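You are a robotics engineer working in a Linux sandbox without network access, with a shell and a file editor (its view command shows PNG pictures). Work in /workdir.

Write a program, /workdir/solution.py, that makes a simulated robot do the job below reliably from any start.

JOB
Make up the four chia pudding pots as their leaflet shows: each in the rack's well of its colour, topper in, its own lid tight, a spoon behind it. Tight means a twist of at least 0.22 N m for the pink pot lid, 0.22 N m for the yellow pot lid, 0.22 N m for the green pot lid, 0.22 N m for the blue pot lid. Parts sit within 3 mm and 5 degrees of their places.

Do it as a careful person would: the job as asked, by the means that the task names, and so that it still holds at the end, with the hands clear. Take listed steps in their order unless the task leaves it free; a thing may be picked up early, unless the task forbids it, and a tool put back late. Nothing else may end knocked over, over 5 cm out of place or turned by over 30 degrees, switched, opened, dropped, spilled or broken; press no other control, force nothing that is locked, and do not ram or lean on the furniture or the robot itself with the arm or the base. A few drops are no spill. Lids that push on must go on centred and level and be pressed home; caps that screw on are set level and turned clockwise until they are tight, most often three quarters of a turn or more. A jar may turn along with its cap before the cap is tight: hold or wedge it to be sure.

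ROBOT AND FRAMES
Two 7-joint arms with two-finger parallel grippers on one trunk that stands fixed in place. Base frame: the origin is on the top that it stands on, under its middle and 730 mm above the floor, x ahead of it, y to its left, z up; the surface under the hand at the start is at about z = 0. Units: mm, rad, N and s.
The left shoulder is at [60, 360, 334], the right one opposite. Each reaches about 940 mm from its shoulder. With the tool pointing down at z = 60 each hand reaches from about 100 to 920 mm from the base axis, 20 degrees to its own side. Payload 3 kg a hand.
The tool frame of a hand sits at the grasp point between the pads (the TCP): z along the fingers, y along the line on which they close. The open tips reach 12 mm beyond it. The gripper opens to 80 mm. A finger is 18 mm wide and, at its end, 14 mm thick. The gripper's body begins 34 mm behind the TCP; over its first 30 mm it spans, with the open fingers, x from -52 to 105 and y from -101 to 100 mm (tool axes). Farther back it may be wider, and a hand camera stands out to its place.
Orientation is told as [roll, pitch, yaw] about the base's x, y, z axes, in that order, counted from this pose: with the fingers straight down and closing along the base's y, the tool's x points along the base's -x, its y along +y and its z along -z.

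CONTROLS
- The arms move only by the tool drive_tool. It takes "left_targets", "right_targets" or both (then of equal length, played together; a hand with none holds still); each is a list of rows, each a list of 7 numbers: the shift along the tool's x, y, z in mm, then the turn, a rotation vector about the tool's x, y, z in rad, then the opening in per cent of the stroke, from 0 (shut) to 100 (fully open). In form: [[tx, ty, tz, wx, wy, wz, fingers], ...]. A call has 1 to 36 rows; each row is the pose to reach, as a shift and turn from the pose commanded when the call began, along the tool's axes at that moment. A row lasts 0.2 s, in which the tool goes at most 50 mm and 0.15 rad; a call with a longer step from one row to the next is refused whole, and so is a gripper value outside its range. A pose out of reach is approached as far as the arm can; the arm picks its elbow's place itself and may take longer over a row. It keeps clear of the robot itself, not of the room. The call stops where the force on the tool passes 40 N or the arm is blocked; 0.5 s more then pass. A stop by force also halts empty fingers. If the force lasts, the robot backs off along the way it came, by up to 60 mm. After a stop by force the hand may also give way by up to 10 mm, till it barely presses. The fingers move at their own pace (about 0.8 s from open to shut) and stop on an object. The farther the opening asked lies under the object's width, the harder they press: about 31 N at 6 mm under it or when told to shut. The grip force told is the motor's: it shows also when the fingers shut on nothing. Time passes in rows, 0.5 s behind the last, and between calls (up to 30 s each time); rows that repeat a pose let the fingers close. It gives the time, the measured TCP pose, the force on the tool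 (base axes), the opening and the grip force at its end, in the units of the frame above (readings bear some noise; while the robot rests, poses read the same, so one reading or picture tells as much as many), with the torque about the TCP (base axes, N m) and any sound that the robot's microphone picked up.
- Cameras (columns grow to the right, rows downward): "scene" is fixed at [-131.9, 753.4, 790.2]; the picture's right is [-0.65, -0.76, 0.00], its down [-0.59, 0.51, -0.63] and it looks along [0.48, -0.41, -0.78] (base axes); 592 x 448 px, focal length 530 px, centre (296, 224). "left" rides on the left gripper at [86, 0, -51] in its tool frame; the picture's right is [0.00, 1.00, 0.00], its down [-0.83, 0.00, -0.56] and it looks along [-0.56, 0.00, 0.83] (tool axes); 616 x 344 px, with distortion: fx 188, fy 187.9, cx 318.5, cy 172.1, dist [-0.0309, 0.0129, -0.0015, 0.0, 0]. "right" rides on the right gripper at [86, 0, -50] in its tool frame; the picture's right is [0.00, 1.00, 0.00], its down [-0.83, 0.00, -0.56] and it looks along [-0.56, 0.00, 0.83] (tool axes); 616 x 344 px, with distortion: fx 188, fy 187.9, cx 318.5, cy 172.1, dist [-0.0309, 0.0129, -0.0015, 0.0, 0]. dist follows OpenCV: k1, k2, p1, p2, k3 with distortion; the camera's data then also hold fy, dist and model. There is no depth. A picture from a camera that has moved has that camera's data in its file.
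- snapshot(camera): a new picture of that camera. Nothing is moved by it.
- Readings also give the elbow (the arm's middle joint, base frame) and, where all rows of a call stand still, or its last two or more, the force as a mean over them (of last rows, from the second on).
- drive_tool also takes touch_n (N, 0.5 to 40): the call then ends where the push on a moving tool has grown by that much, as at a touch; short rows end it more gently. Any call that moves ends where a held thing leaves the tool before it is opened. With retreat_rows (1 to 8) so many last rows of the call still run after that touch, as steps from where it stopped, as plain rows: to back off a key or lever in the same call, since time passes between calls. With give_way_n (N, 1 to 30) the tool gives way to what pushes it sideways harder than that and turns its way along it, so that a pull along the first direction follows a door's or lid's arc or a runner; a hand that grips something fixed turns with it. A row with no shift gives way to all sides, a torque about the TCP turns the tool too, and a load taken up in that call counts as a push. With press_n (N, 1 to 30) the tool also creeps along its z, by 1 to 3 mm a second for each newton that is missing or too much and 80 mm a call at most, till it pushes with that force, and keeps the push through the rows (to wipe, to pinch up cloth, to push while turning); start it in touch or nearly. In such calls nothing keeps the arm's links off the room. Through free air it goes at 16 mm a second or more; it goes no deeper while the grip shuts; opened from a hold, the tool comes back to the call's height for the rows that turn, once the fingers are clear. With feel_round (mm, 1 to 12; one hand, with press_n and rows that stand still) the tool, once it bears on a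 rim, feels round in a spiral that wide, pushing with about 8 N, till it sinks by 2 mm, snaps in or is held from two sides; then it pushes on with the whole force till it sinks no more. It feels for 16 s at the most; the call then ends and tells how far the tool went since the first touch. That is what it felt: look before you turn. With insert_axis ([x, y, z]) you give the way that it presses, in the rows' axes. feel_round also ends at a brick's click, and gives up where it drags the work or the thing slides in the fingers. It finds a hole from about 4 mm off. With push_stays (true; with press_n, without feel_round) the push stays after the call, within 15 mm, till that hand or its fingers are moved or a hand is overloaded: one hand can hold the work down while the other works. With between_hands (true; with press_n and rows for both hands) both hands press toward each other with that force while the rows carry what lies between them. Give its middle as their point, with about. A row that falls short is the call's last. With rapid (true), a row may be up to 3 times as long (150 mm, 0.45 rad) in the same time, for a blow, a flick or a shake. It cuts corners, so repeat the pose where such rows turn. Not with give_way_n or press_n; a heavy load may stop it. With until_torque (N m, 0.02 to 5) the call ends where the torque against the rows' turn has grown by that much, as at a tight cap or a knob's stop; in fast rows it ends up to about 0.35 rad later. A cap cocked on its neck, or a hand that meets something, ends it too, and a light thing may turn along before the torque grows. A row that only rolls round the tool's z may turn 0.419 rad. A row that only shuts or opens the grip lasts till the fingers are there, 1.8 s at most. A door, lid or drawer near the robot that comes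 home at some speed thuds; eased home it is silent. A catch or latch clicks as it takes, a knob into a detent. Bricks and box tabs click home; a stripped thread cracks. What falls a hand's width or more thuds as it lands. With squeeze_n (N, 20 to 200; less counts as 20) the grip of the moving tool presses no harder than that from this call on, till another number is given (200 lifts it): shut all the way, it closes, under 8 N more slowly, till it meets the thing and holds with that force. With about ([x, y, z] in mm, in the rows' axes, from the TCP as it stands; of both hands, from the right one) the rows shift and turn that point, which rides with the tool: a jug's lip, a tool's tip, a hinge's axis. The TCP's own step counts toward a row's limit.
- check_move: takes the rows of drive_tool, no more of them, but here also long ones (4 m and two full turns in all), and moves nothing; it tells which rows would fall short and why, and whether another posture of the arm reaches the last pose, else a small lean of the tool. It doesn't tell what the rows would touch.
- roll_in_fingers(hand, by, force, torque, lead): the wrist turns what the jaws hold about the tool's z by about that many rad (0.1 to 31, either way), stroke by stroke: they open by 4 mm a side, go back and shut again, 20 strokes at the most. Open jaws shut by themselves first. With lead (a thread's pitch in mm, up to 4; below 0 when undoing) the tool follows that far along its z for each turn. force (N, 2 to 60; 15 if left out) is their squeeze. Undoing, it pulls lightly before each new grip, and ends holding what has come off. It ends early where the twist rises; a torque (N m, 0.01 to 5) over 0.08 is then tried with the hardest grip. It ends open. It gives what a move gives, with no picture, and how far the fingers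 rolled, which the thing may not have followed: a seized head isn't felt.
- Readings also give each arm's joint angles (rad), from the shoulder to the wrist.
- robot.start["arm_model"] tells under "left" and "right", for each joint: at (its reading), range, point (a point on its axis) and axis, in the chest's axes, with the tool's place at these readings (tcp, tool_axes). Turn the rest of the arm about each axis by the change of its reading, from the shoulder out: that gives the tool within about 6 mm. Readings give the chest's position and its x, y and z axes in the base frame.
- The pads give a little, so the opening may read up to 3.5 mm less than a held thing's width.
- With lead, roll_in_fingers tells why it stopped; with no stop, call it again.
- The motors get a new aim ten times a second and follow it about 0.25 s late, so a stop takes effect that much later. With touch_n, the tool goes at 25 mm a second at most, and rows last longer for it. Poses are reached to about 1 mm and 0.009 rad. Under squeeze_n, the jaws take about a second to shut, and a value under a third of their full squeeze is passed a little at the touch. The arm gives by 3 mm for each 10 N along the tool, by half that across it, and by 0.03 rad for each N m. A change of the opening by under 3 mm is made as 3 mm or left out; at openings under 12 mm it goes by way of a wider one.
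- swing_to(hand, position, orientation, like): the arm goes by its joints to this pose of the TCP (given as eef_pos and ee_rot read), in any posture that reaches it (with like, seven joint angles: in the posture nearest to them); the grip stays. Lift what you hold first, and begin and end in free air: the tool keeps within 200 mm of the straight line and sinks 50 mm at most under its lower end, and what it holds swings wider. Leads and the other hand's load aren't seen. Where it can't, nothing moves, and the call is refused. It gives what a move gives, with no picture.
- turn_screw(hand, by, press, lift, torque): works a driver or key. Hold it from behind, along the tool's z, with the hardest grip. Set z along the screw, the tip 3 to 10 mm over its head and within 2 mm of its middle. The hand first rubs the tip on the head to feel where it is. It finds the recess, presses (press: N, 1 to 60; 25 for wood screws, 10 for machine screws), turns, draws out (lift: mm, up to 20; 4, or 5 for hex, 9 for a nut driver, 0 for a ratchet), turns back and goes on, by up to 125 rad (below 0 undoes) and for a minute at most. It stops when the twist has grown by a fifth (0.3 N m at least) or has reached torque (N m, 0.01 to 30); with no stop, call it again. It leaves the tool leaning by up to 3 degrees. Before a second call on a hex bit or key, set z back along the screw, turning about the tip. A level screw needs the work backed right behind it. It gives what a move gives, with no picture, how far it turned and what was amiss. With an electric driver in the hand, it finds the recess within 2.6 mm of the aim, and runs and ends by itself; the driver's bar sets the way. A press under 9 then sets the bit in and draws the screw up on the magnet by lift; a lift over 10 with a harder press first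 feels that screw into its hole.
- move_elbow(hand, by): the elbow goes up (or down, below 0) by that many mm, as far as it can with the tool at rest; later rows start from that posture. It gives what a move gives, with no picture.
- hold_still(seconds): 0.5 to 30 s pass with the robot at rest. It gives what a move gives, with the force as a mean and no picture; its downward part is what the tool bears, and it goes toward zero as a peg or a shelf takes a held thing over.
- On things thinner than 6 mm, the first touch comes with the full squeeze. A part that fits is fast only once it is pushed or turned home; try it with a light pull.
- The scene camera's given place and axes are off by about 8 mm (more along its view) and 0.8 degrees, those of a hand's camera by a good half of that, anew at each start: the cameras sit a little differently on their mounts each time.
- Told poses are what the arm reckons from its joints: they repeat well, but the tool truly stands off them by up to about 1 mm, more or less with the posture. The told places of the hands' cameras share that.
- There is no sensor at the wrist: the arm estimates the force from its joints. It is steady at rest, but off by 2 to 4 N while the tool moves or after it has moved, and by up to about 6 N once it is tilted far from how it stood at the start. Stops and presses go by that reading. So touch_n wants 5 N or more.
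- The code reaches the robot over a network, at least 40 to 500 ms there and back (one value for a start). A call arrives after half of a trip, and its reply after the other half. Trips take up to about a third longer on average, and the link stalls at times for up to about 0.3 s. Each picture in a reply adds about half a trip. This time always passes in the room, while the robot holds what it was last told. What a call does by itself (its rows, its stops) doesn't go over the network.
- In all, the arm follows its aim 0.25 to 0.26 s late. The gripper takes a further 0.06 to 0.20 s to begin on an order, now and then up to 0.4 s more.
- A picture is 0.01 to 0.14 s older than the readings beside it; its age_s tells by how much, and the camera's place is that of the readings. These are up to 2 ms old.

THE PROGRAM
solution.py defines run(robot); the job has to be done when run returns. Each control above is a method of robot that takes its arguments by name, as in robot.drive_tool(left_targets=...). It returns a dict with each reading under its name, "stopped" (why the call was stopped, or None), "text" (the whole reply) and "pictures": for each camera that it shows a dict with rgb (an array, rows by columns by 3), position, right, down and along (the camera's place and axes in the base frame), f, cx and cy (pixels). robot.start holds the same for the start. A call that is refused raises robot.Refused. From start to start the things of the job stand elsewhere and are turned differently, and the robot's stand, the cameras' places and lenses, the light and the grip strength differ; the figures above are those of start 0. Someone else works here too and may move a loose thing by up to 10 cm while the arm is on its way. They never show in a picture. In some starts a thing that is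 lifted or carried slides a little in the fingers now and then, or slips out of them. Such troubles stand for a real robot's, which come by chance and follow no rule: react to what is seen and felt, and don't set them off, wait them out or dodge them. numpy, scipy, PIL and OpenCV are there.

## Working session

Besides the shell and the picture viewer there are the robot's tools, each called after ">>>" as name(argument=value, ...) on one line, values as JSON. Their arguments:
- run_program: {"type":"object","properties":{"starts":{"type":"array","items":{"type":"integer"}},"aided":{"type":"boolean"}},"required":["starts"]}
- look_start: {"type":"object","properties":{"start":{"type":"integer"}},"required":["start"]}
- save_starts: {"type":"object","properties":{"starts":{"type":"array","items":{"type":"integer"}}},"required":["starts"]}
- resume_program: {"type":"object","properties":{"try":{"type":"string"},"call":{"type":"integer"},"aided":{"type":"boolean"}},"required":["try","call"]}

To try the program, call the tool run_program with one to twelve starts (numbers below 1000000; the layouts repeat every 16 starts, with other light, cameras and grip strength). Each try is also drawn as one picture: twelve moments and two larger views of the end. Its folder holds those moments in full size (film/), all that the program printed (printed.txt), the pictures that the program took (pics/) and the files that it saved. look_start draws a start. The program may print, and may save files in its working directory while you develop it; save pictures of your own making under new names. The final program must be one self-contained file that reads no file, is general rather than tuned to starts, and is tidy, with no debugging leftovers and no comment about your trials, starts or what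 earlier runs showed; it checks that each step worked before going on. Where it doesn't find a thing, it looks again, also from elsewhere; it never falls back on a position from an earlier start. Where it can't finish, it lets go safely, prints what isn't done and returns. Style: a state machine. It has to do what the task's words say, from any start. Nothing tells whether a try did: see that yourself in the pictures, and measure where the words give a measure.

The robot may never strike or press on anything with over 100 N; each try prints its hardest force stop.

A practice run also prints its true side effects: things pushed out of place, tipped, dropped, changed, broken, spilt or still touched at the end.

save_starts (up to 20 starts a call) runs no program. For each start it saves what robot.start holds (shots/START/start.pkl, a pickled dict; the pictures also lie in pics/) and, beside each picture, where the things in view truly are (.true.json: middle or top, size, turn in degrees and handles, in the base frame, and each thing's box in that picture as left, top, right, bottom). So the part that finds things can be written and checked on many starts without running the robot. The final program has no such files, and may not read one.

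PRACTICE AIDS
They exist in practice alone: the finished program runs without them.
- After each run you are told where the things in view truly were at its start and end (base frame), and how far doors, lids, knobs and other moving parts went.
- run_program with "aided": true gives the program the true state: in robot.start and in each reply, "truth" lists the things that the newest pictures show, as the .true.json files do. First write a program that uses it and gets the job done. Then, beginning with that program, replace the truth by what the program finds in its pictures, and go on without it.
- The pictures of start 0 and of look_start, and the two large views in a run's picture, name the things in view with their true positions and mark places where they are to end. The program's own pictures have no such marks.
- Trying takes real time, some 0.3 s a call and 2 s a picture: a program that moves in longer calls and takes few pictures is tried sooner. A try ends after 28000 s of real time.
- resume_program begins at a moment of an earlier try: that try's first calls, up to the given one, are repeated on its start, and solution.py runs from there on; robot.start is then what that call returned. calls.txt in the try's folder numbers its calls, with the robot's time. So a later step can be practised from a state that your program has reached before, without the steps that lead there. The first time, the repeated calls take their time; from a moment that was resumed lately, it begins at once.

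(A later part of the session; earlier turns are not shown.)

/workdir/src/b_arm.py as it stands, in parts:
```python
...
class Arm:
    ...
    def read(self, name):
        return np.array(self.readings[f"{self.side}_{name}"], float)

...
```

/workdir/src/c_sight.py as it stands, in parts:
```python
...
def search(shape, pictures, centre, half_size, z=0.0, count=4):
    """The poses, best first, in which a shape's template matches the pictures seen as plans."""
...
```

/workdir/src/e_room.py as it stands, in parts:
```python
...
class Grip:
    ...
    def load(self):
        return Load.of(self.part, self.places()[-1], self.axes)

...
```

```bash
cd /workdir && cat $(ls -d runs/* | tail -1)/log.txt | cut -c1-200 | tail -100
```

```text
left lean 8 first 38 span 25
left lean 16 first 93 span 130
left lean 24 first 103 span 155
left lean 32 first 113 span 175
#163 l13 t450 [307.1 479.4 143. ] [103.2  24.3] F [ 0.3  0.  -0.1] Mz 0.02 w70.4
#164 move_elbow t451 [-0.243, -0.368, -0.424, 3.004, 0.382, 0.684, 0.85] [10.2, 382.9, 655.9] None
#165 pic 0
   fit pink lid [305.9 479.7  77.8] d [-0.6  0.8  0.8] tilt 0.2 sup 0.70 n 103
#166 l2 t454 [305.6 479.7 128.1] [103.2  23.9] F [-0.2  0.3  0.6] Mz 0.05 w70.4
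#167 l8 t456 [305.8 479.7  98.1] [102.6  24. ] F [-0.3  0.8  0.4] Mz 0.04 w70.4 touch_n=7.0
#168 l2 t458 [305.9 479.8  98.2] [102.6  24. ] F [0.1 0.8 0.5] Mz 0.03 w58.2
#169 l6 t460 [306.9 480.6  97.8] [102.8  23.9] F [-5.1 -3.  30.4] Mz 0.03 w58.2 press_n=30
#170 l16 t464 [307.  480.7  96.9] [25.8 23.9] F [-7.7  0.5 28.4] Mz 0.07 w58.2 press_n=30
   total 77 M [-0.11, -0.02, 0.07] 30.9
#171 l16 t469 [307.9 480.3  95.8] [-51.8  23.9] F [-3.8  7.9 32.2] Mz 0.17 w58.2 press_n=30
   total 155 M [-0.25, 0.11, 0.17] 30.8
#172 l2 t470 [306.4 479.4  96. ] [-51.9  23.9] F [2.1 2.8 0.7] Mz 0.09 w58.2
#173 l2 t472 [306.1 479.3  95.6] [-51.9  24.2] F [0. 1. 1.] Mz 0.06 w70.2
#174 l26 t478 [305.7 479.7  95.4] [102.7  23.9] F [-0.6  1.3  0.8] Mz -0.01 w70.2
#175 l2 t480 [306.  479.9  95.4] [102.6  23.9] F [-0.1  1.4  1.2] Mz -0.03 w58.0
#176 l6 t482 [306.7 480.7  95. ] [102.6  24. ] F [-4.1 -2.6 29.8] Mz -0.01 w58.0 press_n=30
#177 l16 t486 [307.8 480.9  93.8] [26.2 23.7] F [-4.7 -0.1 30.9] Mz -0.06 w58.0 press_n=30
   total 232 M [-0.06, 0.15, -0.06] 31.1
#178 l16 t491 [308.2 480.1  93. ] [-52.   23.8] F [-0.3  4.5 30.4] Mz 0.10 w58.0 press_n=30
   total 310 M [-0.11, 0.3, 0.1] 31.0
#179 l2 t492 [306.6 479.6  93. ] [-52.1  23.7] F [4.  1.2 3.8] Mz 0.18 w58.0
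#180 l2 t494 [306.7 479.6  93. ] [-52.1  23.8] F [2.1 1.1 0.1] Mz 0.18 w70.0
#181 l26 t500 [304.6 480.1  92.3] [103.   23.7] F [1.9 0.4 0.9] Mz -0.01 w70.0
#182 l2 t502 [305.  480.3  92.5] [103.   23.7] F [2.  0.4 0.9] Mz 0.03 w58.4
#183 l6 t504 [306.4 481.2  91.5] [102.9  23.6] F [-2.  -1.3 28.8] Mz 0.03 w58.2 press_n=30
#184 l16 t508 [307.8 481.4  90.3] [25.9 24. ] F [-3.3  0.2 27.9] Mz 0.03 w58.2 press_n=30
   total 387 M [0.1, 0.14, 0.03] 30.8
#185 l16 t513 [308.1 479.7  89.3] [-51.9  23.6] F [ 0.8  3.2 30.2] Mz 0.25 w58.2 press_n=30
   total 465 M [-0.28, 0.07, 0.25] 30.4
#186 l2 t514 [306.  480.2  89.7] [-52.   23.4] F [1.6 1.2 3.6] Mz 0.14 w58.2
#187 l2 t516 [304.4 479.7  88.5] [-52.1  23.8] F [0.2 2.1 0.7] Mz 0.15 w70.2
#188 l26 t522 [306.7 479.9  89.1] [103.   23.7] F [-0.6  0.9 -0.6] Mz -0.02 w70.2
#189 l2 t524 [306.5 479.9  89. ] [103.   23.7] F [-0.9  0.7 -0.4] Mz 0.00 w58.4
#190 l6 t526 [307.5 480.7  88.5] [102.9  23.7] F [-4.9 -3.6 28.5] Mz -0.05 w58.4 press_n=30
#191 l16 t530 [307.3 480.9  87.5] [26.1 23.8] F [-6.5  0.  28.8] Mz 0.17 w58.4 press_n=30
   total 542 M [0.02, 0.25, 0.17] 31.1
#192 l16 t535 [307.8 480.8  87.3] [-52.2  23.8] F [-1.9  5.  30.6] Mz 0.05 w58.4 press_n=30
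   total 620 M [-0.06, -0.04, 0.05] 30.8
#193 l2 t536 [306.2 480.1  87.4] [-52.6  23.7] F [0.1 0.1 2.4] Mz -0.06 w58.4
#194 l2 t538 [306.2 480.   87.4] [-52.4  23.7] F [-0.8 -0.1  2.1] Mz -0.06 w70.4
#195 l26 t544 [306.  480.3  87.6] [103.   24.1] F [ 0.9 -0.5  1. ] Mz -0.08 w70.4
#196 l2 t546 [306.2 480.4  87.5] [103.   24.1] F [ 1.  -0.5  1.2] Mz -0.05 w58.8
#197 l6 t548 [306.6 480.7  87.4] [103.   24.2] F [-3.  -3.1 29.3] Mz -0.04 w58.8 press_n=30
#198 l16 t552 [308.3 481.4  87.1] [25.9 23.7] F [-4.1  2.9 31.1] Mz 0.14 w58.8 press_n=30
   total 697 M [-0.08, -0.02, 0.14] 30.9
#199 l16 t556 [308.2 480.   86.9] [-51.8  23.9] F [-1.4  1.7 28.3] Mz 0.13 w58.8 press_n=30
   total 775 M [-0.04, -0.1, 0.13] 31.1
#200 l2 t558 [306.1 480.   87. ] [-52.1  24. ] F [2.2 1.  2.1] Mz 0.00 w58.8
#201 l2 t559 [306.1 479.9  87. ] [-52.2  24.1] F [-0.4  1.1  2.1] Mz -0.03 w70.8
#202 l26 t566 [305.7 480.5  86.9] [103.1  24. ] F [-1.4  1.4  0.9] Mz 0.01 w70.8
#203 l2 t567 [305.7 480.4  86.8] [103.  24.] F [-1.4  1.3  1.1] Mz 0.00 w58.8
#204 l6 t570 [306.1 480.8  86.7] [102.9  24.1] F [-5.8 -2.3 29.8] Mz 0.03 w58.8 press_n=30
#205 l16 t574 [307.6 481.1  86.4] [26.1 23.7] F [-5.9  2.7 30.8] Mz 0.22 w58.8 press_n=30
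   total 852 M [-0.2, -0.06, 0.22] 31.5
#206 l16 t578 [307.8 480.3  85.4] [-52.   23.8] F [-0.5  2.7 27.9] Mz 0.28 w58.8 press_n=30
   total 930 M [-0.18, 0.11, 0.28] 31.5
#207 l2 t580 [305.5 479.8  85.6] [-52.4  23.9] F [1.7 0.9 0.8] Mz 0.15 w58.8
#208 l2 t581 [305.6 479.8  85.6] [-52.4  23.9] F [1.4 0.3 0. ] Mz 0.15 w70.8
#209 l26 t587 [305.8 479.9  85.9] [103.2  24.1] F [-0.4  1.1 -0.8] Mz -0.04 w70.8
#210 l3 t589 [306.1 479.6 130.4] [103.1  24. ] F [-0.2  1.3 -1. ] Mz 0.02 w70.8
#211 pic 1
   fit pink lid [304.7 478.8  72.9] d [-1.8 -0.1  0.9] tilt 0.4 sup 0.70 n 104
```

```bash
cd /workdir && ls runs | head -20 | tr '\n' ' '; for f in exp/e3.py exp/e4.py; do echo "--- $f"; cat $f | cut -c1-220 | head -60; done; for d in runs/00[2-9]* runs/01[0-2]*; do echo $d $(wc -l < $d/printed.txt) $(grep -c -i "tor\|Mz\| M " $d/printed.txt); done
```

```text
002_start5 003_start0 004_start0 005_start0 006_start0 007_start0 008_start0 009_start0 010_start0 011_start0 012_start0 013_start0 014_start0 015_start0 016_start1001 016_start1018 016_start1035 016_start1052 016_start1069 016_start1086 --- exp/e3.py
def run(robot):
    R,L=Arm(robot,'left'),Arm(robot,'right')
    R.opening=0
    L.travel(L.shoulder*[1,1,0]+400*heading(rad(20))+400*UP,rad(20),0,380)
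    ax=R.axes; p=R.place
    R.line(p-5*UP,ax,2,touch_n=5); say(R); snap(R,'in')
    print(truth(R,'spoon'))
    R.set_opening(34); say(R); snap(R,'rel'); print([t for t in truth(R,'spoon') if t['centre'][2]>30])
    p=R.place
    R.line(p-45*ax[:,2],ax); say(R); snap(R,'back')
    R.line(R.place+110*UP,ax); say(R); snap(R,'back')
    hole=vec(364,292.3,40)
    t=[t for t in truth(R,'spoon') if t['centre'][2]>30]; print(t)
    top=t[0]['centre'][2]+59.5
    R.opening=22
    R.travel(at_height(hole,top+40),rad(-90),rad(0),220); say(R); snap(R,'above')
    L.travel(vec(300,120,170),math.pi/2,-rad(35),250); say(L); snap(L,'side')
    g=at_height(hole,top-12)
    R.line(g+25*UP); R.line(g,None,8,touch_n=6); say(R,'',g); snap(R,'around'); snap(L,'side')
    R.set_opening(0); say(R); snap(R,'held'); snap(L,'side')
    print([t for t in truth(R,'spoon') if t['centre'][2]>30])
    p=R.place
    for k in range(1,5):
        R.follow([(p,attitude(rad(-90+45*k-45+j*7.5))) for j in range(1,7)]); say(R,'',p)
    snap(R,'turned'); snap(L,'side')
    print([t for t in truth(R,'spoon') if t['centre'][2]>30])
    R.line(R.place-10*UP,None,2,touch_n=7); say(R)
    print([t for t in truth(R,'spoon') if t['centre'][2]>30])
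    R.set_opening(22); R.line(R.place+50*UP); snap(R,'done'); snap(L,'side')
    print([t for t in truth(R,'spoon') if t['centre'][2]>30])
    dump()
--- exp/e4.py
def park(a):
    b=a.outward*rad(45)
    a.travel(at_height(a.shoulder+300*heading(b),400),b,0,380)
def run(robot):
    L,R=Arm(robot,'left'),Arm(robot,'right')
    for a,o,ys in ((R,L,(-130,130)),(L,R,(520,260))):
        park(o)
        for y in ys:
            a.travel(vec(390,y,340),0,rad(34),340); r=snap(a,'survey')
        rack=vec(*[t for t in r['truth'] if 'rack' in t['name']][0]['centre'])
        best=[]
        for sw in (-90,0,90):
            cands=[]
            for dy in range(-130,131,20):
                for lean in (10,20,30):
                    p=at_height(rack,170)+vec(20,dy,0); yaw=a.bearing(p)+rad(sw-a.outward*25); ax=attitude(yaw,rad(lean))
                    cands.append((min(a.margin(p,ax),25)-abs(dy)*.1-lean*.1,p,yaw,rad(lean)))
            m,p,yaw,lean=max(cands,key=lambda c:c[0])
            a.travel(p,yaw,lean,170); snap(a,'calib'); say(a,'',p)
        a.line(a.place+100*UP)
    dump()
runs/002_start5
runs/003_start0 31 8
runs/004_start0 41 40
runs/005_start0 102 39
runs/006_start0 18 6
runs/007_start0 47 25
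runs/008_start0 65 42
runs/009_start0 53 14
runs/010_start0 96 56
runs/011_start0 391 31
runs/012_start0 9 9bash: runs/002_start5/printed.txt: No such file or directory
grep: runs/002_start5/printed.txt: No such file or directory
```

```bash
cd /workdir && cat runs/009_start0/printed.txt | cut -c1-200 | head -60; echo; cat runs/010_start0/printed.txt | cut -c1-170 | head -100; ls runs/010_start0
```

```text
right t 69.6 to [309.3 123.   96. ] at [329.2, 107.0, 110.1] [-0.002, 0.0, 1.099] F [0.1, -1.5, -0.5] M [0.18, 0.11, 0.04] w 71.5 0.0 stop stopped in row 8 (right hand): the force on the tool passed i
right t 70.8 to [309.3 123.   94. ] at [308.6, 126.1, 107.7] [0.023, -0.01, 1.204] F [-5.1, -2.5, 29.0] M [0.26, 1.12, 0.18] w 72.2 2.1 stop None q [0.611, 0.405, 0.464, 2.234, -0.293, 0.555, 0.087] [
shut right t 76.6 to None at [309.7, 127.5, 109.5] [0.016, -0.014, 1.204] F [-4.7, -1.1, 31.7] M [0.06, 0.7, -0.04] w 32.1 31.1 stop None q [0.618, 0.401, 0.459, 2.231, -0.3, 0.555, 0.096] []
   >> ['stops so far: 1, the hardest at 40 N'] {'stops so far': '1, the hardest at 40 N'}
   TRUTH [('white pot rack', [332.0, 255.0, 20.0], -89.0, 0), ('blue pudding pot', [313.0, 128.0, 50.0], -110.0, 15), ('granola topper', [304.0, 133.0, 87.0], 176.0, 15)]
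press right t 79.1 to None at [312.8, 126.0, 115.2] [-0.004, -0.019, 1.196] F [1.9, -2.8, 28.0] M [0.15, 0.06, -0.12] w 11.8 30.9 stop None q [0.623, 0.384, 0.45, 2.238, -0.312, 0.559, 0.113] []
   >> ['stops so far: 1, the hardest at 40 N'] {'stops so far': '1, the hardest at 40 N'}
turn right t 81.0 to None at [313.6, 126.2, 119.0] [-0.005, -0.028, 0.976] F [4.9, -2.4, 28.1] M [0.06, -0.15, -0.09] w 0.0 16.8 stop None q [0.668, 0.367, 0.408, 2.241, -0.286, 0.553, 0.318] []
   >> ['stops so far: 1, the hardest at 40 N'] {'stops so far': '1, the hardest at 40 N'}
   TRUTH [('white pot rack', [332.0, 255.0, 20.0], -89.0, 0), ('blue pudding pot', [311.0, 130.0, 50.0], -110.0, 19), ('granola topper', [299.0, 136.0, 87.0], 176.0, 19)]
turn right t 83.0 to None at [313.3, 125.8, 119.1] [-0.003, -0.024, 0.749] F [4.6, -2.6, 25.2] M [0.17, -0.2, 0.1] w 0.0 17.0 stop None q [0.714, 0.36, 0.365, 2.241, -0.26, 0.557, 0.527] []
   >> ['stops so far: 1, the hardest at 40 N'] {'stops so far': '1, the hardest at 40 N'}
   TRUTH [('white pot rack', [332.0, 255.0, 20.0], -89.0, 0), ('blue pudding pot', [311.0, 130.0, 50.0], -111.0, 18), ('granola topper', [299.0, 135.0, 87.0], 175.0, 18)]
turn right t 84.9 to None at [313.7, 125.7, 119.0] [0.006, -0.019, 0.527] F [3.8, -2.6, 24.5] M [-0.02, -0.25, 0.21] w 0.0 17.3 stop None q [0.75, 0.354, 0.328, 2.239, -0.223, 0.557, 0.723] []
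   >> ['stops so far: 1, the hardest at 40 N'] {'stops so far': '1, the hardest at 40 N'}
   TRUTH [('white pot rack', [332.0, 255.0, 20.0], -89.0, 0), ('blue pudding pot', [311.0, 130.0, 50.0], -112.0, 18), ('granola topper', [299.0, 135.0, 87.0], 174.0, 18)]
turn right t 86.8 to None at [313.8, 125.8, 118.9] [0.009, -0.017, 0.304] F [4.3, -2.4, 25.8] M [-0.08, -0.28, 0.25] w 0.0 17.1 stop None q [0.794, 0.351, 0.286, 2.241, -0.197, 0.553, 0.927] []
   >> ['stops so far: 1, the hardest at 40 N'] {'stops so far': '1, the hardest at 40 N'}
   TRUTH [('white pot rack', [332.0, 255.0, 20.0], -89.0, 0), ('blue pudding pot', [311.0, 129.0, 50.0], -113.0, 17), ('granola topper', [299.0, 135.0, 87.0], 173.0, 17)]
turn right t 88.7 to None at [313.5, 125.4, 119.0] [0.014, -0.023, 0.073] F [5.0, -2.8, 24.7] M [0.05, -0.22, 0.16] w 0.0 17.1 stop None q [0.841, 0.344, 0.241, 2.246, -0.178, 0.545, 1.145] []
   >> ['stops so far: 1, the hardest at 40 N'] {'stops so far': '1, the hardest at 40 N'}
   TRUTH [('white pot rack', [332.0, 255.0, 20.0], -89.0, 0), ('blue pudding pot', [310.0, 129.0, 50.0], -114.0, 17), ('granola topper', [299.0, 134.0, 87.0], 171.0, 17)]
turn right t 90.6 to None at [313.3, 125.8, 119.0] [0.013, -0.017, -0.154] F [6.2, -3.9, 24.6] M [0.05, -0.09, 0.24] w 0.0 16.8 stop None q [0.885, 0.342, 0.201, 2.243, -0.15, 0.55, 1.354] []
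   >> ['stops so far: 1, the hardest at 40 N'] {'stops so far': '1, the hardest at 40 N'}
   TRUTH [('white pot rack', [332.0, 255.0, 20.0], -89.0, 0), ('blue pudding pot', [310.0, 129.0, 50.0], -116.0, 17), ('granola topper', [299.0, 134.0, 87.0], 170.0, 17)]
turn right t 92.6 to None at [313.3, 125.5, 118.8] [0.021, -0.012, -0.377] F [6.1, -4.4, 23.7] M [0.13, -0.13, 0.02] w 0.0 16.8 stop None q [0.923, 0.339, 0.161, 2.246, -0.124, 0.541, 1.557] []
   >> ['stops so far: 1, the hardest at 40 N'] {'stops so far': '1, the hardest at 40 N'}
   TRUTH [('white pot rack', [332.0, 255.0, 20.0], -89.0, 0), ('blue pudding pot', [310.0, 129.0, 50.0], -117.0, 16), ('granola topper', [299.0, 134.0, 87.0], 168.0, 16)]
turn right t 94.5 to None at [314.1, 125.7, 118.4] [0.019, -0.007, -0.597] F [6.0, -3.8, 24.8] M [0.0, -0.2, 0.04] w 0.0 17.5 stop None q [0.963, 0.339, 0.122, 2.243, -0.096, 0.546, 1.758] []
   >> ['stops so far: 1, the hardest at 40 N'] {'stops so far': '1, the hardest at 40 N'}
   TRUTH [('white pot rack', [332.0, 255.0, 20.0], -89.0, 0), ('blue pudding pot', [310.0, 129.0, 50.0], -118.0, 16), ('granola topper', [300.0, 133.0, 87.0], 168.0, 16)]
unload right t 95.6 to None at [310.8, 124.3, 119.6] [0.012, -0.004, -0.597] F [2.4, -1.0, 9.5] M [0.31, -0.04, -0.02] w 0.0 17.5 stop None q [0.962, 0.333, 0.127, 2.248, -0.089, 0.553, 1.754] []
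   >> ['stops so far: 1, the hardest at 40 N'] {'stops so far': '1, the hardest at 40 N'}
open right t 97.9 to None at [310.7, 124.2, 119.2] [0.012, -0.004, -0.597] F [0.8, -0.7, 0.2] M [0.22, 0.1, -0.02] w 72.4 0.1 stop None q [0.962, 0.333, 0.127, 2.25, -0.089, 0.552, 1.754] []
   >> ['stops so far: 1, the hardest at 40 N'] {'stops so far': '1, the hardest at 40 N'}
   TRUTH [('white pot rack', [332.0, 255.0, 20.0], -89.0, 0), ('blue pudding pot', [318.0, 126.0, 45.0], -118.0, 0), ('granola topper', [318.0, 126.0, 84.0], 168.0, 0)]
Traceback (most recent call last):
  File "solution.py", line 46, in run
    b.move(h,[309.3,123,96],Rz(1.2)@R0,rs=.3)
    ~~~~~~^^^^^^^^^^^^^^^^^^^^^^^^^^^^^^^^^^^
  File "solution.py", line 26, in move
    res=s.upd(s.r.drive_tool(**{h+'_targets':s.rows(h,p,R,g,step,rs,n,hold)},**kw))
              ~~~~~~~~~~~~~~^^^^^^^^^^^^^^^^^^^^^^^^^^^^^^^^^^^^^^^^^^^^^^^^^^^^^^
Refused: row 1 steps farther than a row can; nothing moved

right t 195.8 to [309.3 123.   96. ] at [308.6, 120.6, 91.8] [0.005, 0.0, 1.199] F [-0.1, -1.1, 0.4] M [0.06, 0.07, 0.1] w 72.2 0.1 stop None q [0.648, 0.428, 0.421, 2.24
right t 197.0 to [309.3 123.   94. ] at [309.9, 122.3, 94.2] [0.005, 0.0, 1.192] F [-0.5, -1.6, -0.3] M [0.12, -0.05, 0.07] w 72.2 0.0 stop None q [0.648, 0.428, 0.422, 2
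shut right t 198.8 to None at [309.6, 122.6, 94.1] [-0.002, 0.003, 1.192] F [-1.7, -1.0, 1.0] M [0.16, -0.12, 0.03] w 58.5 31.1 stop None q [0.654, 0.428, 0.417, 2.232, -
   TRUTH [('white pot rack', [324.0, 252.0, 20.0], -90.0, 0), ('blue pudding pot', [310.0, 122.0, 45.0], -108.0, 0), ('granola topper', [310.0, 122.0, 84.0], -176.0, 0), 
press right t 201.3 to None at [310.1, 124.1, 93.8] [-0.002, -0.007, 1.192] F [-4.5, -4.9, 23.2] M [0.14, -0.09, -0.05] w 58.7 30.4 stop None q [0.656, 0.428, 0.414, 2.23
turn right t 203.2 to None at [310.2, 124.4, 93.5] [-0.002, -0.009, 0.977] F [-4.0, -5.4, 23.7] M [0.14, 0.01, 0.09] w 58.7 31.3 stop None q [0.702, 0.422, 0.372, 2.234, 
   TRUTH [('white pot rack', [324.0, 252.0, 20.0], -90.0, 0), ('blue pudding pot', [310.0, 124.0, 45.0], -109.0, 0), ('granola topper', [310.0, 124.0, 84.0], -177.0, 0), 
turn right t 205.1 to None at [310.4, 124.5, 93.0] [-0.002, -0.009, 0.754] F [-4.6, -5.3, 24.2] M [0.11, 0.06, 0.07] w 58.7 31.0 stop None q [0.749, 0.415, 0.326, 2.234, 
   TRUTH [('white pot rack', [324.0, 252.0, 20.0], -90.0, 0), ('blue pudding pot', [310.0, 124.0, 45.0], -110.0, 0), ('granola topper', [310.0, 124.0, 84.0], -177.0, 0), 
turn right t 207.0 to None at [310.3, 124.5, 92.7] [-0.001, -0.007, 0.525] F [-2.7, -5.5, 24.1] M [0.1, 0.15, -0.02] w 58.7 31.3 stop None q [0.796, 0.41, 0.283, 2.234, -
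   TRUTH [('white pot rack', [324.0, 252.0, 20.0], -90.0, 0), ('blue pudding pot', [310.0, 124.0, 45.0], -110.0, 0), ('granola topper', [310.0, 124.0, 84.0], -177.0, 0), 
turn right t 208.8 to None at [310.4, 124.7, 92.4] [0.0, -0.007, 0.299] F [-2.6, -7.3, 23.6] M [0.2, 0.09, 0.07] w 58.7 30.7 stop None q [0.841, 0.407, 0.239, 2.234, -0.2
   TRUTH [('white pot rack', [324.0, 253.0, 20.0], -90.0, 0), ('blue pudding pot', [310.0, 124.0, 45.0], -110.0, 0), ('granola topper', [310.0, 124.0, 84.0], -177.0, 0), 
turn right t 210.7 to None at [310.1, 124.5, 91.4] [0.0, -0.005, 0.082] F [-3.1, -4.4, 23.5] M [-0.17, 0.08, 0.36] w 58.5 30.9 stop None q [0.885, 0.405, 0.197, 2.236, -0
   TRUTH [('white pot rack', [324.0, 253.0, 20.0], -90.0, 0), ('blue pudding pot', [309.0, 125.0, 45.0], -117.0, 0), ('granola topper', [310.0, 124.0, 84.0], 175.0, 0), (
turn right t 212.6 to None at [309.8, 124.2, 91.4] [0.0, -0.004, -0.143] F [-3.1, -5.3, 25.9] M [-0.3, 0.23, 0.33] w 58.5 30.6 stop None q [0.93, 0.401, 0.155, 2.236, -0.
   TRUTH [('white pot rack', [324.0, 253.0, 20.0], -90.0, 0), ('blue pudding pot', [309.0, 125.0, 45.0], -130.0, 0), ('granola topper', [309.0, 124.0, 84.0], 162.0, 0), (
turn right t 214.6 to None at [310.1, 124.0, 91.4] [0.0, -0.002, -0.367] F [-3.6, -5.2, 25.0] M [-0.38, 0.1, 0.32] w 58.5 30.7 stop None q [0.976, 0.4, 0.113, 2.236, -0.0
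   TRUTH [('white pot rack', [324.0, 253.0, 20.0], -90.0, 0), ('blue pudding pot', [309.0, 125.0, 45.0], -142.0, 0), ('granola topper', [310.0, 124.0, 84.0], 150.0, 0), (
turn right t 216.5 to None at [310.3, 124.3, 91.4] [0.0, -0.004, -0.592] F [-3.9, -5.6, 25.8] M [-0.16, 0.26, 0.31] w 58.4 31.1 stop None q [1.021, 0.398, 0.068, 2.236, -
   TRUTH [('white pot rack', [324.0, 253.0, 20.0], -90.0, 0), ('blue pudding pot', [310.0, 125.0, 45.0], -155.0, 0), ('granola topper', [310.0, 124.0, 84.0], 137.0, 0), (
unload right t 217.6 to None at [309.8, 123.6, 91.7] [0.002, -0.004, -0.601] F [0.2, -0.5, 4.3] M [0.11, 0.15, 0.04] w 58.4 31.1 stop None q [1.025, 0.394, 0.066, 2.241, 
open right t 218.8 to None at [309.6, 123.3, 91.2] [-0.004, -0.003, -0.6] F [-0.8, -1.0, 3.8] M [0.21, 0.08, 0.12] w 72.4 0.0 stop None q [1.023, 0.396, 0.068, 2.239, -0.
   TRUTH [('white pot rack', [324.0, 253.0, 20.0], -90.0, 0), ('blue pudding pot', [311.0, 126.0, 47.0], -155.0, 4), ('granola topper', [312.0, 128.0, 86.0], 137.0, 4), (
right t 221.2 to [309.3 123.   96. ] at [309.3, 122.7, 94.0] [0.006, 0.0, 1.203] F [0.8, -2.2, 0.5] M [0.21, 0.05, -0.12] w 72.4 0.1 stop None q [0.667, 0.424, 0.405, 2.2
right t 222.3 to [309.3 123.   94. ] at [309.6, 122.7, 94.2] [-0.005, 0.004, 1.19] F [-0.5, -1.6, 0.0] M [0.18, 0.0, -0.02] w 72.4 0.1 stop None q [0.679, 0.422, 0.394, 2
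shut right t 224.1 to None at [309.3, 123.0, 94.3] [-0.005, 0.002, 1.192] F [-0.6, -1.5, 0.1] M [0.18, -0.02, -0.03] w 58.2 30.6 stop None q [0.681, 0.422, 0.394, 2.232, 
   TRUTH [('white pot rack', [325.0, 253.0, 20.0], -90.0, 0), ('blue pudding pot', [309.0, 123.0, 45.0], -155.0, 0), ('granola topper', [309.0, 123.0, 84.0], 137.0, 0), (
press right t 226.6 to None at [310.1, 124.6, 94.3] [-0.009, -0.005, 1.19] F [-3.1, -7.8, 25.1] M [0.07, -0.06, -0.05] w 58.2 30.6 stop None q [0.684, 0.424, 0.389, 2.231
turn right t 228.5 to None at [309.6, 125.1, 94.2] [-0.009, -0.011, 0.976] F [-3.3, -4.9, 23.4] M [0.21, -0.16, 0.23] w 58.2 30.8 stop None q [0.73, 0.415, 0.347, 2.234, 
   TRUTH [('white pot rack', [325.0, 253.0, 20.0], -90.0, 0), ('blue pudding pot', [310.0, 125.0, 45.0], -167.0, 0), ('granola topper', [310.0, 125.0, 84.0], 125.0, 0), (
turn right t 230.4 to None at [309.9, 124.9, 94.1] [-0.009, -0.012, 0.75] F [-5.1, -5.0, 25.2] M [-0.09, -0.33, 0.3] w 58.2 30.8 stop None q [0.777, 0.41, 0.302, 2.236, -
   TRUTH [('white pot rack', [325.0, 253.0, 20.0], -90.0, 0), ('blue pudding pot', [310.0, 125.0, 45.0], -180.0, 0), ('granola topper', [310.0, 125.0, 84.0], 112.0, 0), (
turn right t 232.3 to None at [310.0, 125.2, 94.1] [-0.009, -0.012, 0.531] F [-3.7, -4.5, 23.8] M [-0.18, -0.09, 0.21] w 58.2 30.4 stop None q [0.824, 0.405, 0.258, 2.234
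   TRUTH [('white pot rack', [325.0, 253.0, 20.0], -90.0, 0), ('blue pudding pot', [310.0, 125.0, 45.0], 168.0, 0), ('granola topper', [310.0, 125.0, 84.0], 99.0, 0), ('g
turn right t 234.2 to None at [310.2, 125.3, 94.0] [-0.009, -0.012, 0.304] F [-3.7, -4.9, 24.0] M [-0.08, -0.12, 0.15] w 58.2 30.9 stop None q [0.871, 0.401, 0.215, 2.232
   TRUTH [('white pot rack', [325.0, 253.0, 20.0], -90.0, 0), ('blue pudding pot', [310.0, 125.0, 45.0], 155.0, 0), ('granola topper', [310.0, 125.0, 84.0], 87.0, 0), ('g
turn right t 236.1 to None at [310.4, 125.2, 94.0] [-0.01, -0.015, 0.078] F [-2.1, -7.7, 27.8] M [-0.54, 0.02, 0.17] w 58.2 31.1 stop None q [0.916, 0.4, 0.169, 2.231, -0
   TRUTH [('white pot rack', [325.0, 254.0, 20.0], -90.0, 0), ('blue pudding pot', [311.0, 125.0, 45.0], 142.0, 0), ('granola topper', [310.0, 125.0, 84.0], 74.0, 0), ('g
turn right t 238.0 to None at [310.4, 125.3, 94.0] [-0.009, -0.011, -0.147] F [-3.1, -3.4, 23.6] M [-0.34, -0.02, 0.24] w 58.2 29.9 stop None q [0.958, 0.398, 0.131, 2.22
   TRUTH [('white pot rack', [325.0, 254.0, 20.0], -90.0, 0), ('blue pudding pot', [310.0, 125.0, 45.0], 129.0, 0), ('granola topper', [310.0, 125.0, 84.0], 61.0, 0), ('g
turn right t 239.9 to None at [310.3, 125.2, 94.0] [-0.007, -0.009, -0.373] F [-2.7, -5.0, 26.0] M [-0.35, 0.28, 0.15] w 58.2 30.4 stop None q [1.002, 0.396, 0.089, 2.229
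   TRUTH [('white pot rack', [325.0, 254.0, 20.0], -90.0, 0), ('blue pudding pot', [310.0, 125.0, 45.0], 117.0, 0), ('granola topper', [310.0, 125.0, 84.0], 48.0, 0), ('g
turn right t 241.8 to None at [310.7, 124.7, 94.3] [-0.003, -0.005, -0.593] F [-0.9, -4.1, 25.5] M [-0.28, 0.28, 0.13] w 58.2 30.9 stop None q [1.04, 0.393, 0.051, 2.232,
   TRUTH [('white pot rack', [325.0, 254.0, 20.0], -90.0, 0), ('blue pudding pot', [311.0, 125.0, 45.0], 104.0, 0), ('granola topper', [310.0, 125.0, 84.0], 36.0, 0), ('g
unload right t 242.9 to None at [309.8, 124.0, 94.3] [0.007, -0.004, -0.603] F [0.5, -0.8, 6.7] M [0.25, 0.21, -0.11] w 58.2 31.0 stop None q [1.042, 0.387, 0.049, 2.243,
open right t 244.7 to None at [309.6, 123.9, 94.2] [0.002, -0.006, -0.604] F [-0.3, -1.4, 0.5] M [0.28, 0.09, -0.16] w 72.2 0.1 stop None q [1.044, 0.389, 0.047, 2.241, -
   TRUTH [('white pot rack', [325.0, 254.0, 20.0], -90.0, 0), ('blue pudding pot', [310.0, 124.0, 45.0], 104.0, 0), ('granola topper', [310.0, 124.0, 84.0], 35.0, 0), ('g
right t 247.0 to [309.3 123.   96. ] at [309.6, 121.9, 93.6] [0.0, -0.001, 1.204] F [-0.7, -0.1, -1.3] M [-0.15, 0.08, 0.12] w 72.2 0.1 stop None q [0.689, 0.419, 0.382, 
right t 248.1 to [309.3 123.   94. ] at [308.5, 122.5, 93.4] [0.0, -0.002, 1.199] F [-0.8, -0.2, -0.1] M [-0.08, 0.04, 0.15] w 72.2 0.0 stop None q [0.693, 0.419, 0.382, 
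shut right t 249.9 to None at [308.8, 122.4, 93.5] [0.001, -0.002, 1.197] F [-0.6, 0.0, -0.1] M [-0.11, 0.05, 0.15] w 58.7 31.0 stop None q [0.689, 0.419, 0.382, 2.238, -
   TRUTH [('white pot rack', [325.0, 254.0, 20.0], -90.0, 0), ('blue pudding pot', [310.0, 124.0, 45.0], 103.0, 0), ('granola topper', [309.0, 124.0, 84.0], 35.0, 0), ('g
press right t 252.4 to None at [309.5, 123.5, 93.5] [0.004, -0.003, 1.199] F [-1.8, -2.8, 9.7] M [-0.12, 0.19, 0.15] w 58.7 30.9 stop None q [0.688, 0.422, 0.384, 2.236, 
turn right t 254.3 to None at [308.8, 124.0, 93.4] [0.005, -0.005, 0.972] F [-2.4, -2.6, 11.1] M [0.2, -0.08, 0.19] w 58.7 30.9 stop None q [0.733, 0.414, 0.342, 2.239, -
   TRUTH [('white pot rack', [325.0, 254.0, 20.0], -90.0, 0), ('blue pudding pot', [310.0, 126.0, 45.0], 91.0, 0), ('granola topper', [309.0, 126.0, 84.0], 22.0, 0), ('gr
turn right t 256.2 to None at [309.1, 124.5, 93.5] [0.005, -0.002, 0.745] F [-3.2, -2.8, 8.7] M [0.47, -0.15, 0.16] w 58.7 30.6 stop None q [0.777, 0.41, 0.302, 2.236, -0
   TRUTH [('white pot rack', [325.0, 254.0, 20.0], -90.0, 0), ('blue pudding pot', [310.0, 126.0, 45.0], 78.0, 0), ('granola topper', [310.0, 126.0, 84.0], 9.0, 0), ('gre
turn right t 258.1 to None at [308.6, 124.6, 93.3] [0.005, -0.004, 0.524] F [-1.4, 0.6, 9.9] M [0.28, -0.08, 0.15] w 58.7 30.9 stop None q [0.824, 0.405, 0.258, 2.239, -0
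   TRUTH [('white pot rack', [325.0, 254.0, 20.0], -90.0, 0), ('blue pudding pot', [310.0, 126.0, 45.0], 65.0, 0), ('granola topper', [310.0, 126.0, 84.0], -4.0, 0), ('gr
turn right t 260.0 to None at [308.9, 124.6, 93.3] [0.005, -0.004, 0.297] F [-0.7, 0.4, 8.7] M [0.1, -0.02, 0.11] w 58.7 31.0 stop None q [0.867, 0.4, 0.216, 2.241, -0.16
   TRUTH [('white pot rack', [325.0, 254.0, 20.0], -90.0, 0), ('blue pudding pot', [311.0, 125.0, 45.0], 52.0, 0), ('granola topper', [311.0, 126.0, 84.0], -17.0, 0), ('g
turn right t 261.9 to None at [308.9, 124.4, 93.3] [0.005, 0.0, 0.075] F [-1.3, 0.1, 9.5] M [0.12, -0.08, 0.27] w 58.7 30.7 stop None q [0.911, 0.396, 0.175, 2.241, -0.13
   TRUTH [('white pot rack', [325.0, 254.0, 20.0], -90.0, 0), ('blue pudding pot', [311.0, 125.0, 45.0], 39.0, 0), ('granola topper', [311.0, 125.0, 84.0], -29.0, 0), ('g
turn right t 263.8 to None at [309.1, 124.8, 93.3] [0.006, 0.0, -0.15] F [-0.4, 1.2, 9.4] M [-0.01, -0.04, 0.05] w 58.7 31.2 stop None q [0.955, 0.394, 0.134, 2.239, -0.1
   TRUTH [('white pot rack', [325.0, 254.0, 20.0], -90.0, 0), ('blue pudding pot', [311.0, 125.0, 45.0], 26.0, 0), ('granola topper', [311.0, 125.0, 84.0], -42.0, 0), ('g
turn right t 265.7 to None at [309.2, 125.1, 93.6] [0.004, 0.002, -0.379] F [-0.1, -0.5, 8.9] M [0.12, -0.14, -0.02] w 58.7 30.8 stop None q [1.0, 0.393, 0.091, 2.238, -0
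   TRUTH [('white pot rack', [325.0, 254.0, 20.0], -90.0, 0), ('blue pudding pot', [311.0, 125.0, 45.0], 13.0, 0), ('granola topper', [311.0, 125.0, 84.0], -55.0, 0), ('g
turn right t 267.6 to None at [309.3, 125.0, 93.6] [0.004, 0.002, -0.599] F [0.1, 0.7, 9.6] M [0.13, -0.08, 0.14] w 58.7 31.0 stop None q [1.042, 0.393, 0.051, 2.239, -0.
   TRUTH [('white pot rack', [325.0, 254.0, 20.0], -90.0, 0), ('blue pudding pot', [311.0, 124.0, 45.0], 1.0, 0), ('granola topper', [311.0, 125.0, 84.0], -68.0, 0), ('gr
unload right t 268.7 to None at [309.0, 124.4, 93.4] [0.004, 0.002, -0.599] F [0.3, 2.3, 3.5] M [0.15, -0.11, 0.08] w 58.7 31.1 stop None q [1.042, 0.391, 0.051, 2.241, -
open right t 270.2 to None at [308.8, 123.3, 91.4] [-0.002, 0.002, -0.606] F [1.1, -0.5, 0.4] M [0.19, 0.19, 0.11] w 71.5 0.0 stop None q [1.044, 0.394, 0.049, 2.241, -0.
   TRUTH [('white pot rack', [325.0, 253.0, 20.0], -90.0, 0), ('blue pudding pot', [310.0, 123.0, 45.0], 0.0, 0), ('granola topper', [311.0, 123.0, 84.0], -68.0, 0), ('gr
right t 272.5 to [309.3 123.   96. ] at [308.8, 122.6, 96.1] [0.002, 0.002, 1.206] F [-0.7, -1.9, -0.9] M [0.15, -0.06, 0.06] w 71.5 0.0 stop None q [0.693, 0.414, 0.382,
right t 273.6 to [309.3 123.   94. ] at [310.3, 123.1, 94.1] [0.002, 0.0, 1.199] F [-0.7, -2.2, -0.4] M [0.06, -0.06, 0.2] w 71.5 0.0 stop None q [0.695, 0.421, 0.377, 2.
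shut right t 275.5 to None at [310.0, 122.9, 94.3] [0.004, -0.004, 1.194] F [-1.8, -2.2, -0.1] M [-0.06, 0.0, 0.18] w 58.0 31.1 stop None q [0.695, 0.417, 0.377, 2.238, -
   TRUTH [('white pot rack', [325.0, 253.0, 20.0], -90.0, 0), ('blue pudding pot', [310.0, 123.0, 45.0], 0.0, 0), ('granola topper', [310.0, 123.0, 84.0], -69.0, 0), ('gr
press right t 277.9 to None at [310.8, 124.9, 94.3] [0.003, -0.011, 1.196] F [-3.7, -9.1, 29.2] M [0.11, 0.19, 0.16] w 58.0 30.2 stop None q [0.695, 0.422, 0.377, 2.234, 
turn right t 279.8 to None at [310.4, 125.4, 94.3] [0.009, -0.009, 0.979] F [-5.2, -7.9, 30.4] M [0.15, 0.2, 0.33] w 58.0 30.6 stop None q [0.735, 0.415, 0.339, 2.236, -0
   TRUTH [('white pot rack', [325.0, 253.0, 20.0], -90.0, 0), ('blue pudding pot', [310.0, 125.0, 45.0], -12.0, 0), ('granola topper', [310.0, 126.0, 84.0], -81.0, 0), ('
turn right t 281.7 to None at [310.4, 125.7, 94.2] [0.007, -0.011, 0.756] F [-6.0, -7.2, 30.0] M [0.24, 0.11, 0.27] w 58.0 31.2 stop None q [0.785, 0.408, 0.291, 2.238, -
   TRUTH [('white pot rack', [325.0, 253.0, 20.0], -90.0, 0), ('blue pudding pot', [310.0, 125.0, 45.0], -25.0, 0), ('granola topper', [311.0, 126.0, 84.0], -93.0, 0), ('
turn right t 283.6 to None at [310.2, 125.2, 94.1] [0.012, -0.013, 0.533] F [-5.1, -7.5, 28.7] M [0.07, 0.01, 0.36] w 58.0 31.0 stop None q [0.831, 0.401, 0.248, 2.243, -
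   TRUTH [('white pot rack', [325.0, 253.0, 20.0], -90.0, 0), ('blue pudding pot', [310.0, 125.0, 45.0], -37.0, 0), ('granola topper', [310.0, 125.0, 84.0], -106.0, 0), (
turn right t 285.5 to None at [310.5, 125.6, 94.0] [0.011, -0.012, 0.309] F [-5.9, -9.0, 30.4] M [0.26, 0.04, 0.38] w 58.0 30.9 stop None q [0.883, 0.398, 0.199, 2.243, -
   TRUTH [('white pot rack', [326.0, 253.0, 20.0], -90.0, 0), ('blue pudding pot', [310.0, 125.0, 45.0], -50.0, 0), ('granola topper', [311.0, 126.0, 84.0], -119.0, 0), (
turn right t 287.4 to None at [310.9, 125.9, 94.1] [0.009, -0.01, 0.082] F [-5.0, -6.6, 27.7] M [0.19, -0.03, 0.48] w 58.0 31.1 stop None q [0.932, 0.396, 0.154, 2.239, -
   TRUTH [('white pot rack', [326.0, 254.0, 20.0], -90.0, 0), ('blue pudding pot', [311.0, 126.0, 45.0], -63.0, 0), ('granola topper', [311.0, 126.0, 84.0], -132.0, 0), (
turn right t 289.3 to None at [310.4, 125.8, 93.9] [0.011, -0.011, -0.143] F [-5.7, -8.9, 32.6] M [-0.02, -0.02, 0.4] w 58.0 31.1 stop None q [0.981, 0.393, 0.108, 2.241,
   TRUTH [('white pot rack', [326.0, 254.0, 20.0], -90.0, 0), ('blue pudding pot', [310.0, 126.0, 45.0], -76.0, 0), ('granola topper', [311.0, 126.0, 84.0], -144.0, 0), (
turn right t 291.2 to None at [310.5, 125.8, 93.9] [0.012, -0.007, -0.37] F [-4.3, -5.2, 29.7] M [0.1, 0.04, 0.3] w 58.0 31.0 stop None q [1.026, 0.391, 0.065, 2.241, -0.
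   TRUTH [('white pot rack', [326.0, 254.0, 20.0], -90.0, 0), ('blue pudding pot', [310.0, 126.0, 45.0], -89.0, 0), ('granola topper', [311.0, 126.0, 84.0], -157.0, 0), (
turn right t 293.1 to None at [310.7, 126.1, 93.8] [0.014, -0.005, -0.592] F [-4.1, -6.8, 31.3] M [0.05, 0.02, 0.42] w 58.0 30.7 stop None q [1.072, 0.393, 0.021, 2.241, 
   TRUTH [('white pot rack', [326.0, 254.0, 20.0], -90.0, 0), ('blue pudding pot', [311.0, 126.0, 45.0], -101.0, 0), ('granola topper', [311.0, 126.0, 84.0], -170.0, 0), 
unload right t 294.2 to None at [310.4, 124.3, 93.9] [0.016, -0.003, -0.602] F [0.7, -0.1, 4.2] M [0.49, 0.03, 0.16] w 58.0 30.5 stop None q [1.073, 0.387, 0.019, 2.248, 
open right t 296.2 to None at [310.4, 124.3, 93.9] [0.016, -0.005, -0.602] F [0.4, -1.3, -0.8] M [0.28, 0.22, 0.14] w 72.0 0.1 stop None q [1.073, 0.387, 0.019, 2.248, -0
   TRUTH [('white pot rack', [326.0, 254.0, 20.0], -90.0, 0), ('blue pudding pot', [311.0, 125.0, 45.0], -102.0, 0), ('granola topper', [311.0, 125.0, 84.0], -171.0, 0), 
calls.txt
film
film.png
printed.txt
solution.py
```

```bash
cd /workdir && python3 - <<'EOF'
import re
for d in ('runs/010_start0','runs/011_start0'):
  L=open(d+'/printed.txt').read().split('\n'); last=''
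  out=[]
  for l in L:
    if 'TRUTH' in l:
        try: T=eval(l.split('TRUTH')[1])
        except: continue
        pot=[t for t in T if t[0]=='blue pudding pot']; lid=[t for t in T if t[0]=='blue pot lid']
        if pot and lid:
            m=re.search(r'F (\[.*?\]) M (\[.*?\])',last)
            out.append('%s Fz%.0f Mz%.2f rel%d z%d'%(last.split()[0][:2],eval(m.group(1))[2],eval(m.group(2))[2],(lid[0][2]-pot[0][2])%360,lid[0][1][2]-pot[0][1][2]))
    elif ' F [' in l: last=l
  print(d,' | '.join(out[:110]))
EOF
```

```text
runs/010_start0 
runs/011_start0 
```

```bash
cd /workdir && grep -m3 TRUTH runs/010_start0/printed.txt | cut -c1-600; grep -m3 -i TRUTH runs/011_start0/printed.txt | cut -c1-500; sed -n 1,8p runs/011_start0/printed.txt | cut -c1-250; grep -c . runs/008_start0/printed.txt; grep TRUTH runs/008_start0/printed.txt | tail -2 | cut -c1-500
```

```text
   TRUTH [('white pot rack', [324.0, 252.0, 20.0], -90.0, 0), ('blue pudding pot', [310.0, 122.0, 45.0], -108.0, 0), ('granola topper', [310.0, 122.0, 84.0], -176.0, 0), ('green pot lid', [310.0, 122.0, 87.0], 27.0, 0)]
   TRUTH [('white pot rack', [324.0, 252.0, 20.0], -90.0, 0), ('blue pudding pot', [310.0, 124.0, 45.0], -109.0, 0), ('granola topper', [310.0, 124.0, 84.0], -177.0, 0), ('green pot lid', [310.0, 124.0, 87.0], 15.0, 0)]
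   TRUTH [('white pot rack', [324.0, 252.0, 20.0], -90.0, 0), ('blue pudding pot', [310.0, 124.0, 45.0], -110.0, 0), ('granola topper', [310.0, 124.0, 84.0], -177.0, 0), ('green pot lid', [310.0, 124.0, 87.0], 2.0, 0)]
right t 4.1 to [ 350 -450  350] at [350.7, -449.4, 350.2] [0.0, 0.002, 0.0] F [-1.3, -0.3, 0.4] M [0.06, 0.02, -0.1] w 79.9 0.1 stop None q [0.166, -0.881, -0.398, 2.721, -0.318, 1.278, 0.0] []
left t 7.6 to [122.5   5.5 260. ] at [122.7, 6.2, 260.0] [0.003, 0.003, -1.396] F [0.3, 1.4, -1.2] M [-0.22, -0.04, 0.01] w 79.9 0.0 stop None q [0.841, -0.565, 0.574, 2.744, 0.368, 0.925, -0.284] []
CK -80 0 130 0 left hand would fall short: row 2, 3 (row 2: joint 4 at its end (1 is at the shoulder); short by 130.0 mm and 0.0 rad; no clear posture reaches the last pose from here)
CK -80 0 130 10 left hand would fall short: row 2, 3 (row 2: joint 4 at its end (1 is at the shoulder); short by 83.0 mm and 0.0 rad; no clear posture reaches the last pose from here)
CK -80 0 130 20 left hand would fall short: row 2, 3 (row 2: joint 4 at its end (1 is at the shoulder); short by 32.0 mm and 0.0 rad; no clear posture reaches the last pose from here; it does with the tool turned by [0.524, 0.087, 0.0] rad about the 
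CK -80 0 130 28 left hand would fall short: row 3 (row 3: the arm would meet the robot's body; short by 51.0 mm and 0.0 rad; no clear posture reaches the last pose from here; it does with the tool turned by [0.314, 0.384, 0.175] rad about the base ax
CK -80 0 130 35 left hand would fall short: row 3 (row 3: joint 4 at its end (1 is at the shoulder); short by 48.0 mm and 0.0 rad; no clear posture reaches the last pose from here; it does with the tool turned by [0.262, 0.052, 0.0] rad about the bas
CK -80 0 130 42 left hand would fall short: row 3 (row 3: the arm would meet the robot's body; short by 17.0 mm and 0.0 rad; no clear posture reaches the last pose from here; it does with the tool turned by [0.157, 0.175, 0.122] rad about the base ax
65
   TRUTH [('white pot rack', [324.0, 252.0, 20.0], -90.0, 0), ('blue pudding pot', [310.0, 124.0, 45.0], -108.0, 0), ('granola topper', [310.0, 124.0, 84.0], -176.0, 0), ('green pot lid', [310.0, 124.0, 87.0], 53.0, 0)]
   TRUTH [('white pot rack', [324.0, 252.0, 20.0], -90.0, 0), ('blue pudding pot', [310.0, 124.0, 45.0], -108.0, 0), ('granola topper', [310.0, 124.0, 84.0], -176.0, 0), ('green pot lid', [310.0, 124.0, 87.0], 28.0, 0)]
```

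```bash
cd /workdir && python3 - <<'EOF'
import re
for d in ('runs/010_start0',):
  L=open(d+'/printed.txt').read().split('\n'); last=''
  out=[]
  for l in L:
    if 'TRUTH' in l:
        try: T=eval(l.split('TRUTH')[1])
        except: continue
        pot=[t for t in T if t[0]=='blue pudding pot']; lid=[t for t in T if t[0]=='green pot lid']
        if pot and lid:
            m=re.search(r'F (\[.*?\]) M (\[.*?\])',last)
            out.append('%s F%.0f M%.2f r%d'%(last.split()[0][:2],eval(m.group(1))[2],eval(m.group(2))[2],(lid[0][2]-pot[0][2])%360))
    elif ' F [' in l: last=l
  print(d,' | '.join(out[:110]))
EOF
python3 -c "
import json,glob
d=json.load(open(glob.glob('/workdir/shots/0/pics/*scene*.true.json')[0])); d=d if isinstance(d,list) else d.get('things',d)
for t in d:
    if 'pink' in t['name'] or 'rack' in t['name']: print(t)
"
```

```text
runs/010_start0 sh F1 M0.03 r135 | tu F24 M0.09 r124 | tu F24 M0.07 r112 | tu F24 M-0.02 r99 | tu F24 M0.07 r86 | tu F24 M0.36 r81 | tu F26 M0.33 r82 | tu F25 M0.32 r81 | tu F26 M0.31 r81 | op F4 M0.12 r80 | sh F0 M-0.03 r81 | tu F23 M0.23 r80 | tu F25 M0.30 r80 | tu F24 M0.21 r80 | tu F24 M0.15 r80 | tu F28 M0.17 r80 | tu F24 M0.24 r80 | tu F26 M0.15 r79 | tu F26 M0.13 r80 | op F0 M-0.16 r79 | sh F-0 M0.15 r80 | tu F11 M0.19 r79 | tu F9 M0.16 r79 | tu F10 M0.15 r79 | tu F9 M0.11 r79 | tu F10 M0.27 r80 | tu F9 M0.05 r80 | tu F9 M-0.02 r80 | tu F10 M0.14 r79 | op F0 M0.11 r80 | sh F-0 M0.18 r79 | tu F30 M0.33 r79 | tu F30 M0.27 r79 | tu F29 M0.36 r79 | tu F30 M0.38 r79 | tu F28 M0.48 r79 | tu F33 M0.40 r79 | tu F30 M0.30 r79 | tu F31 M0.42 r78 | op F-1 M0.14 r79
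{'name': 'white pot rack', 'centre': [323.0, 250.0, 20.0], 'size': [340.0, 102.0, 40.0], 'yaw': -90.0, 'tilt': 0, 'foot_top_z': [0.0, 40.0], 'box': [254, 147, 413, 277]}
{'name': 'pink pudding pot', 'centre': [370.0, -64.0, 39.0], 'size': [54.0, 54.0, 78.0], 'yaw': -104.0, 'tilt': 0, 'foot_top_z': [0.0, 78.0], 'box': [417, 98, 449, 141]}
{'name': 'pink pot lid', 'centre': [100.0, 504.0, 14.0], 'size': [59.0, 59.0, 28.0], 'yaw': -139.0, 'tilt': 0, 'foot_top_z': [0.0, 28.0], 'box': [300, 354, 340, 398]}
```

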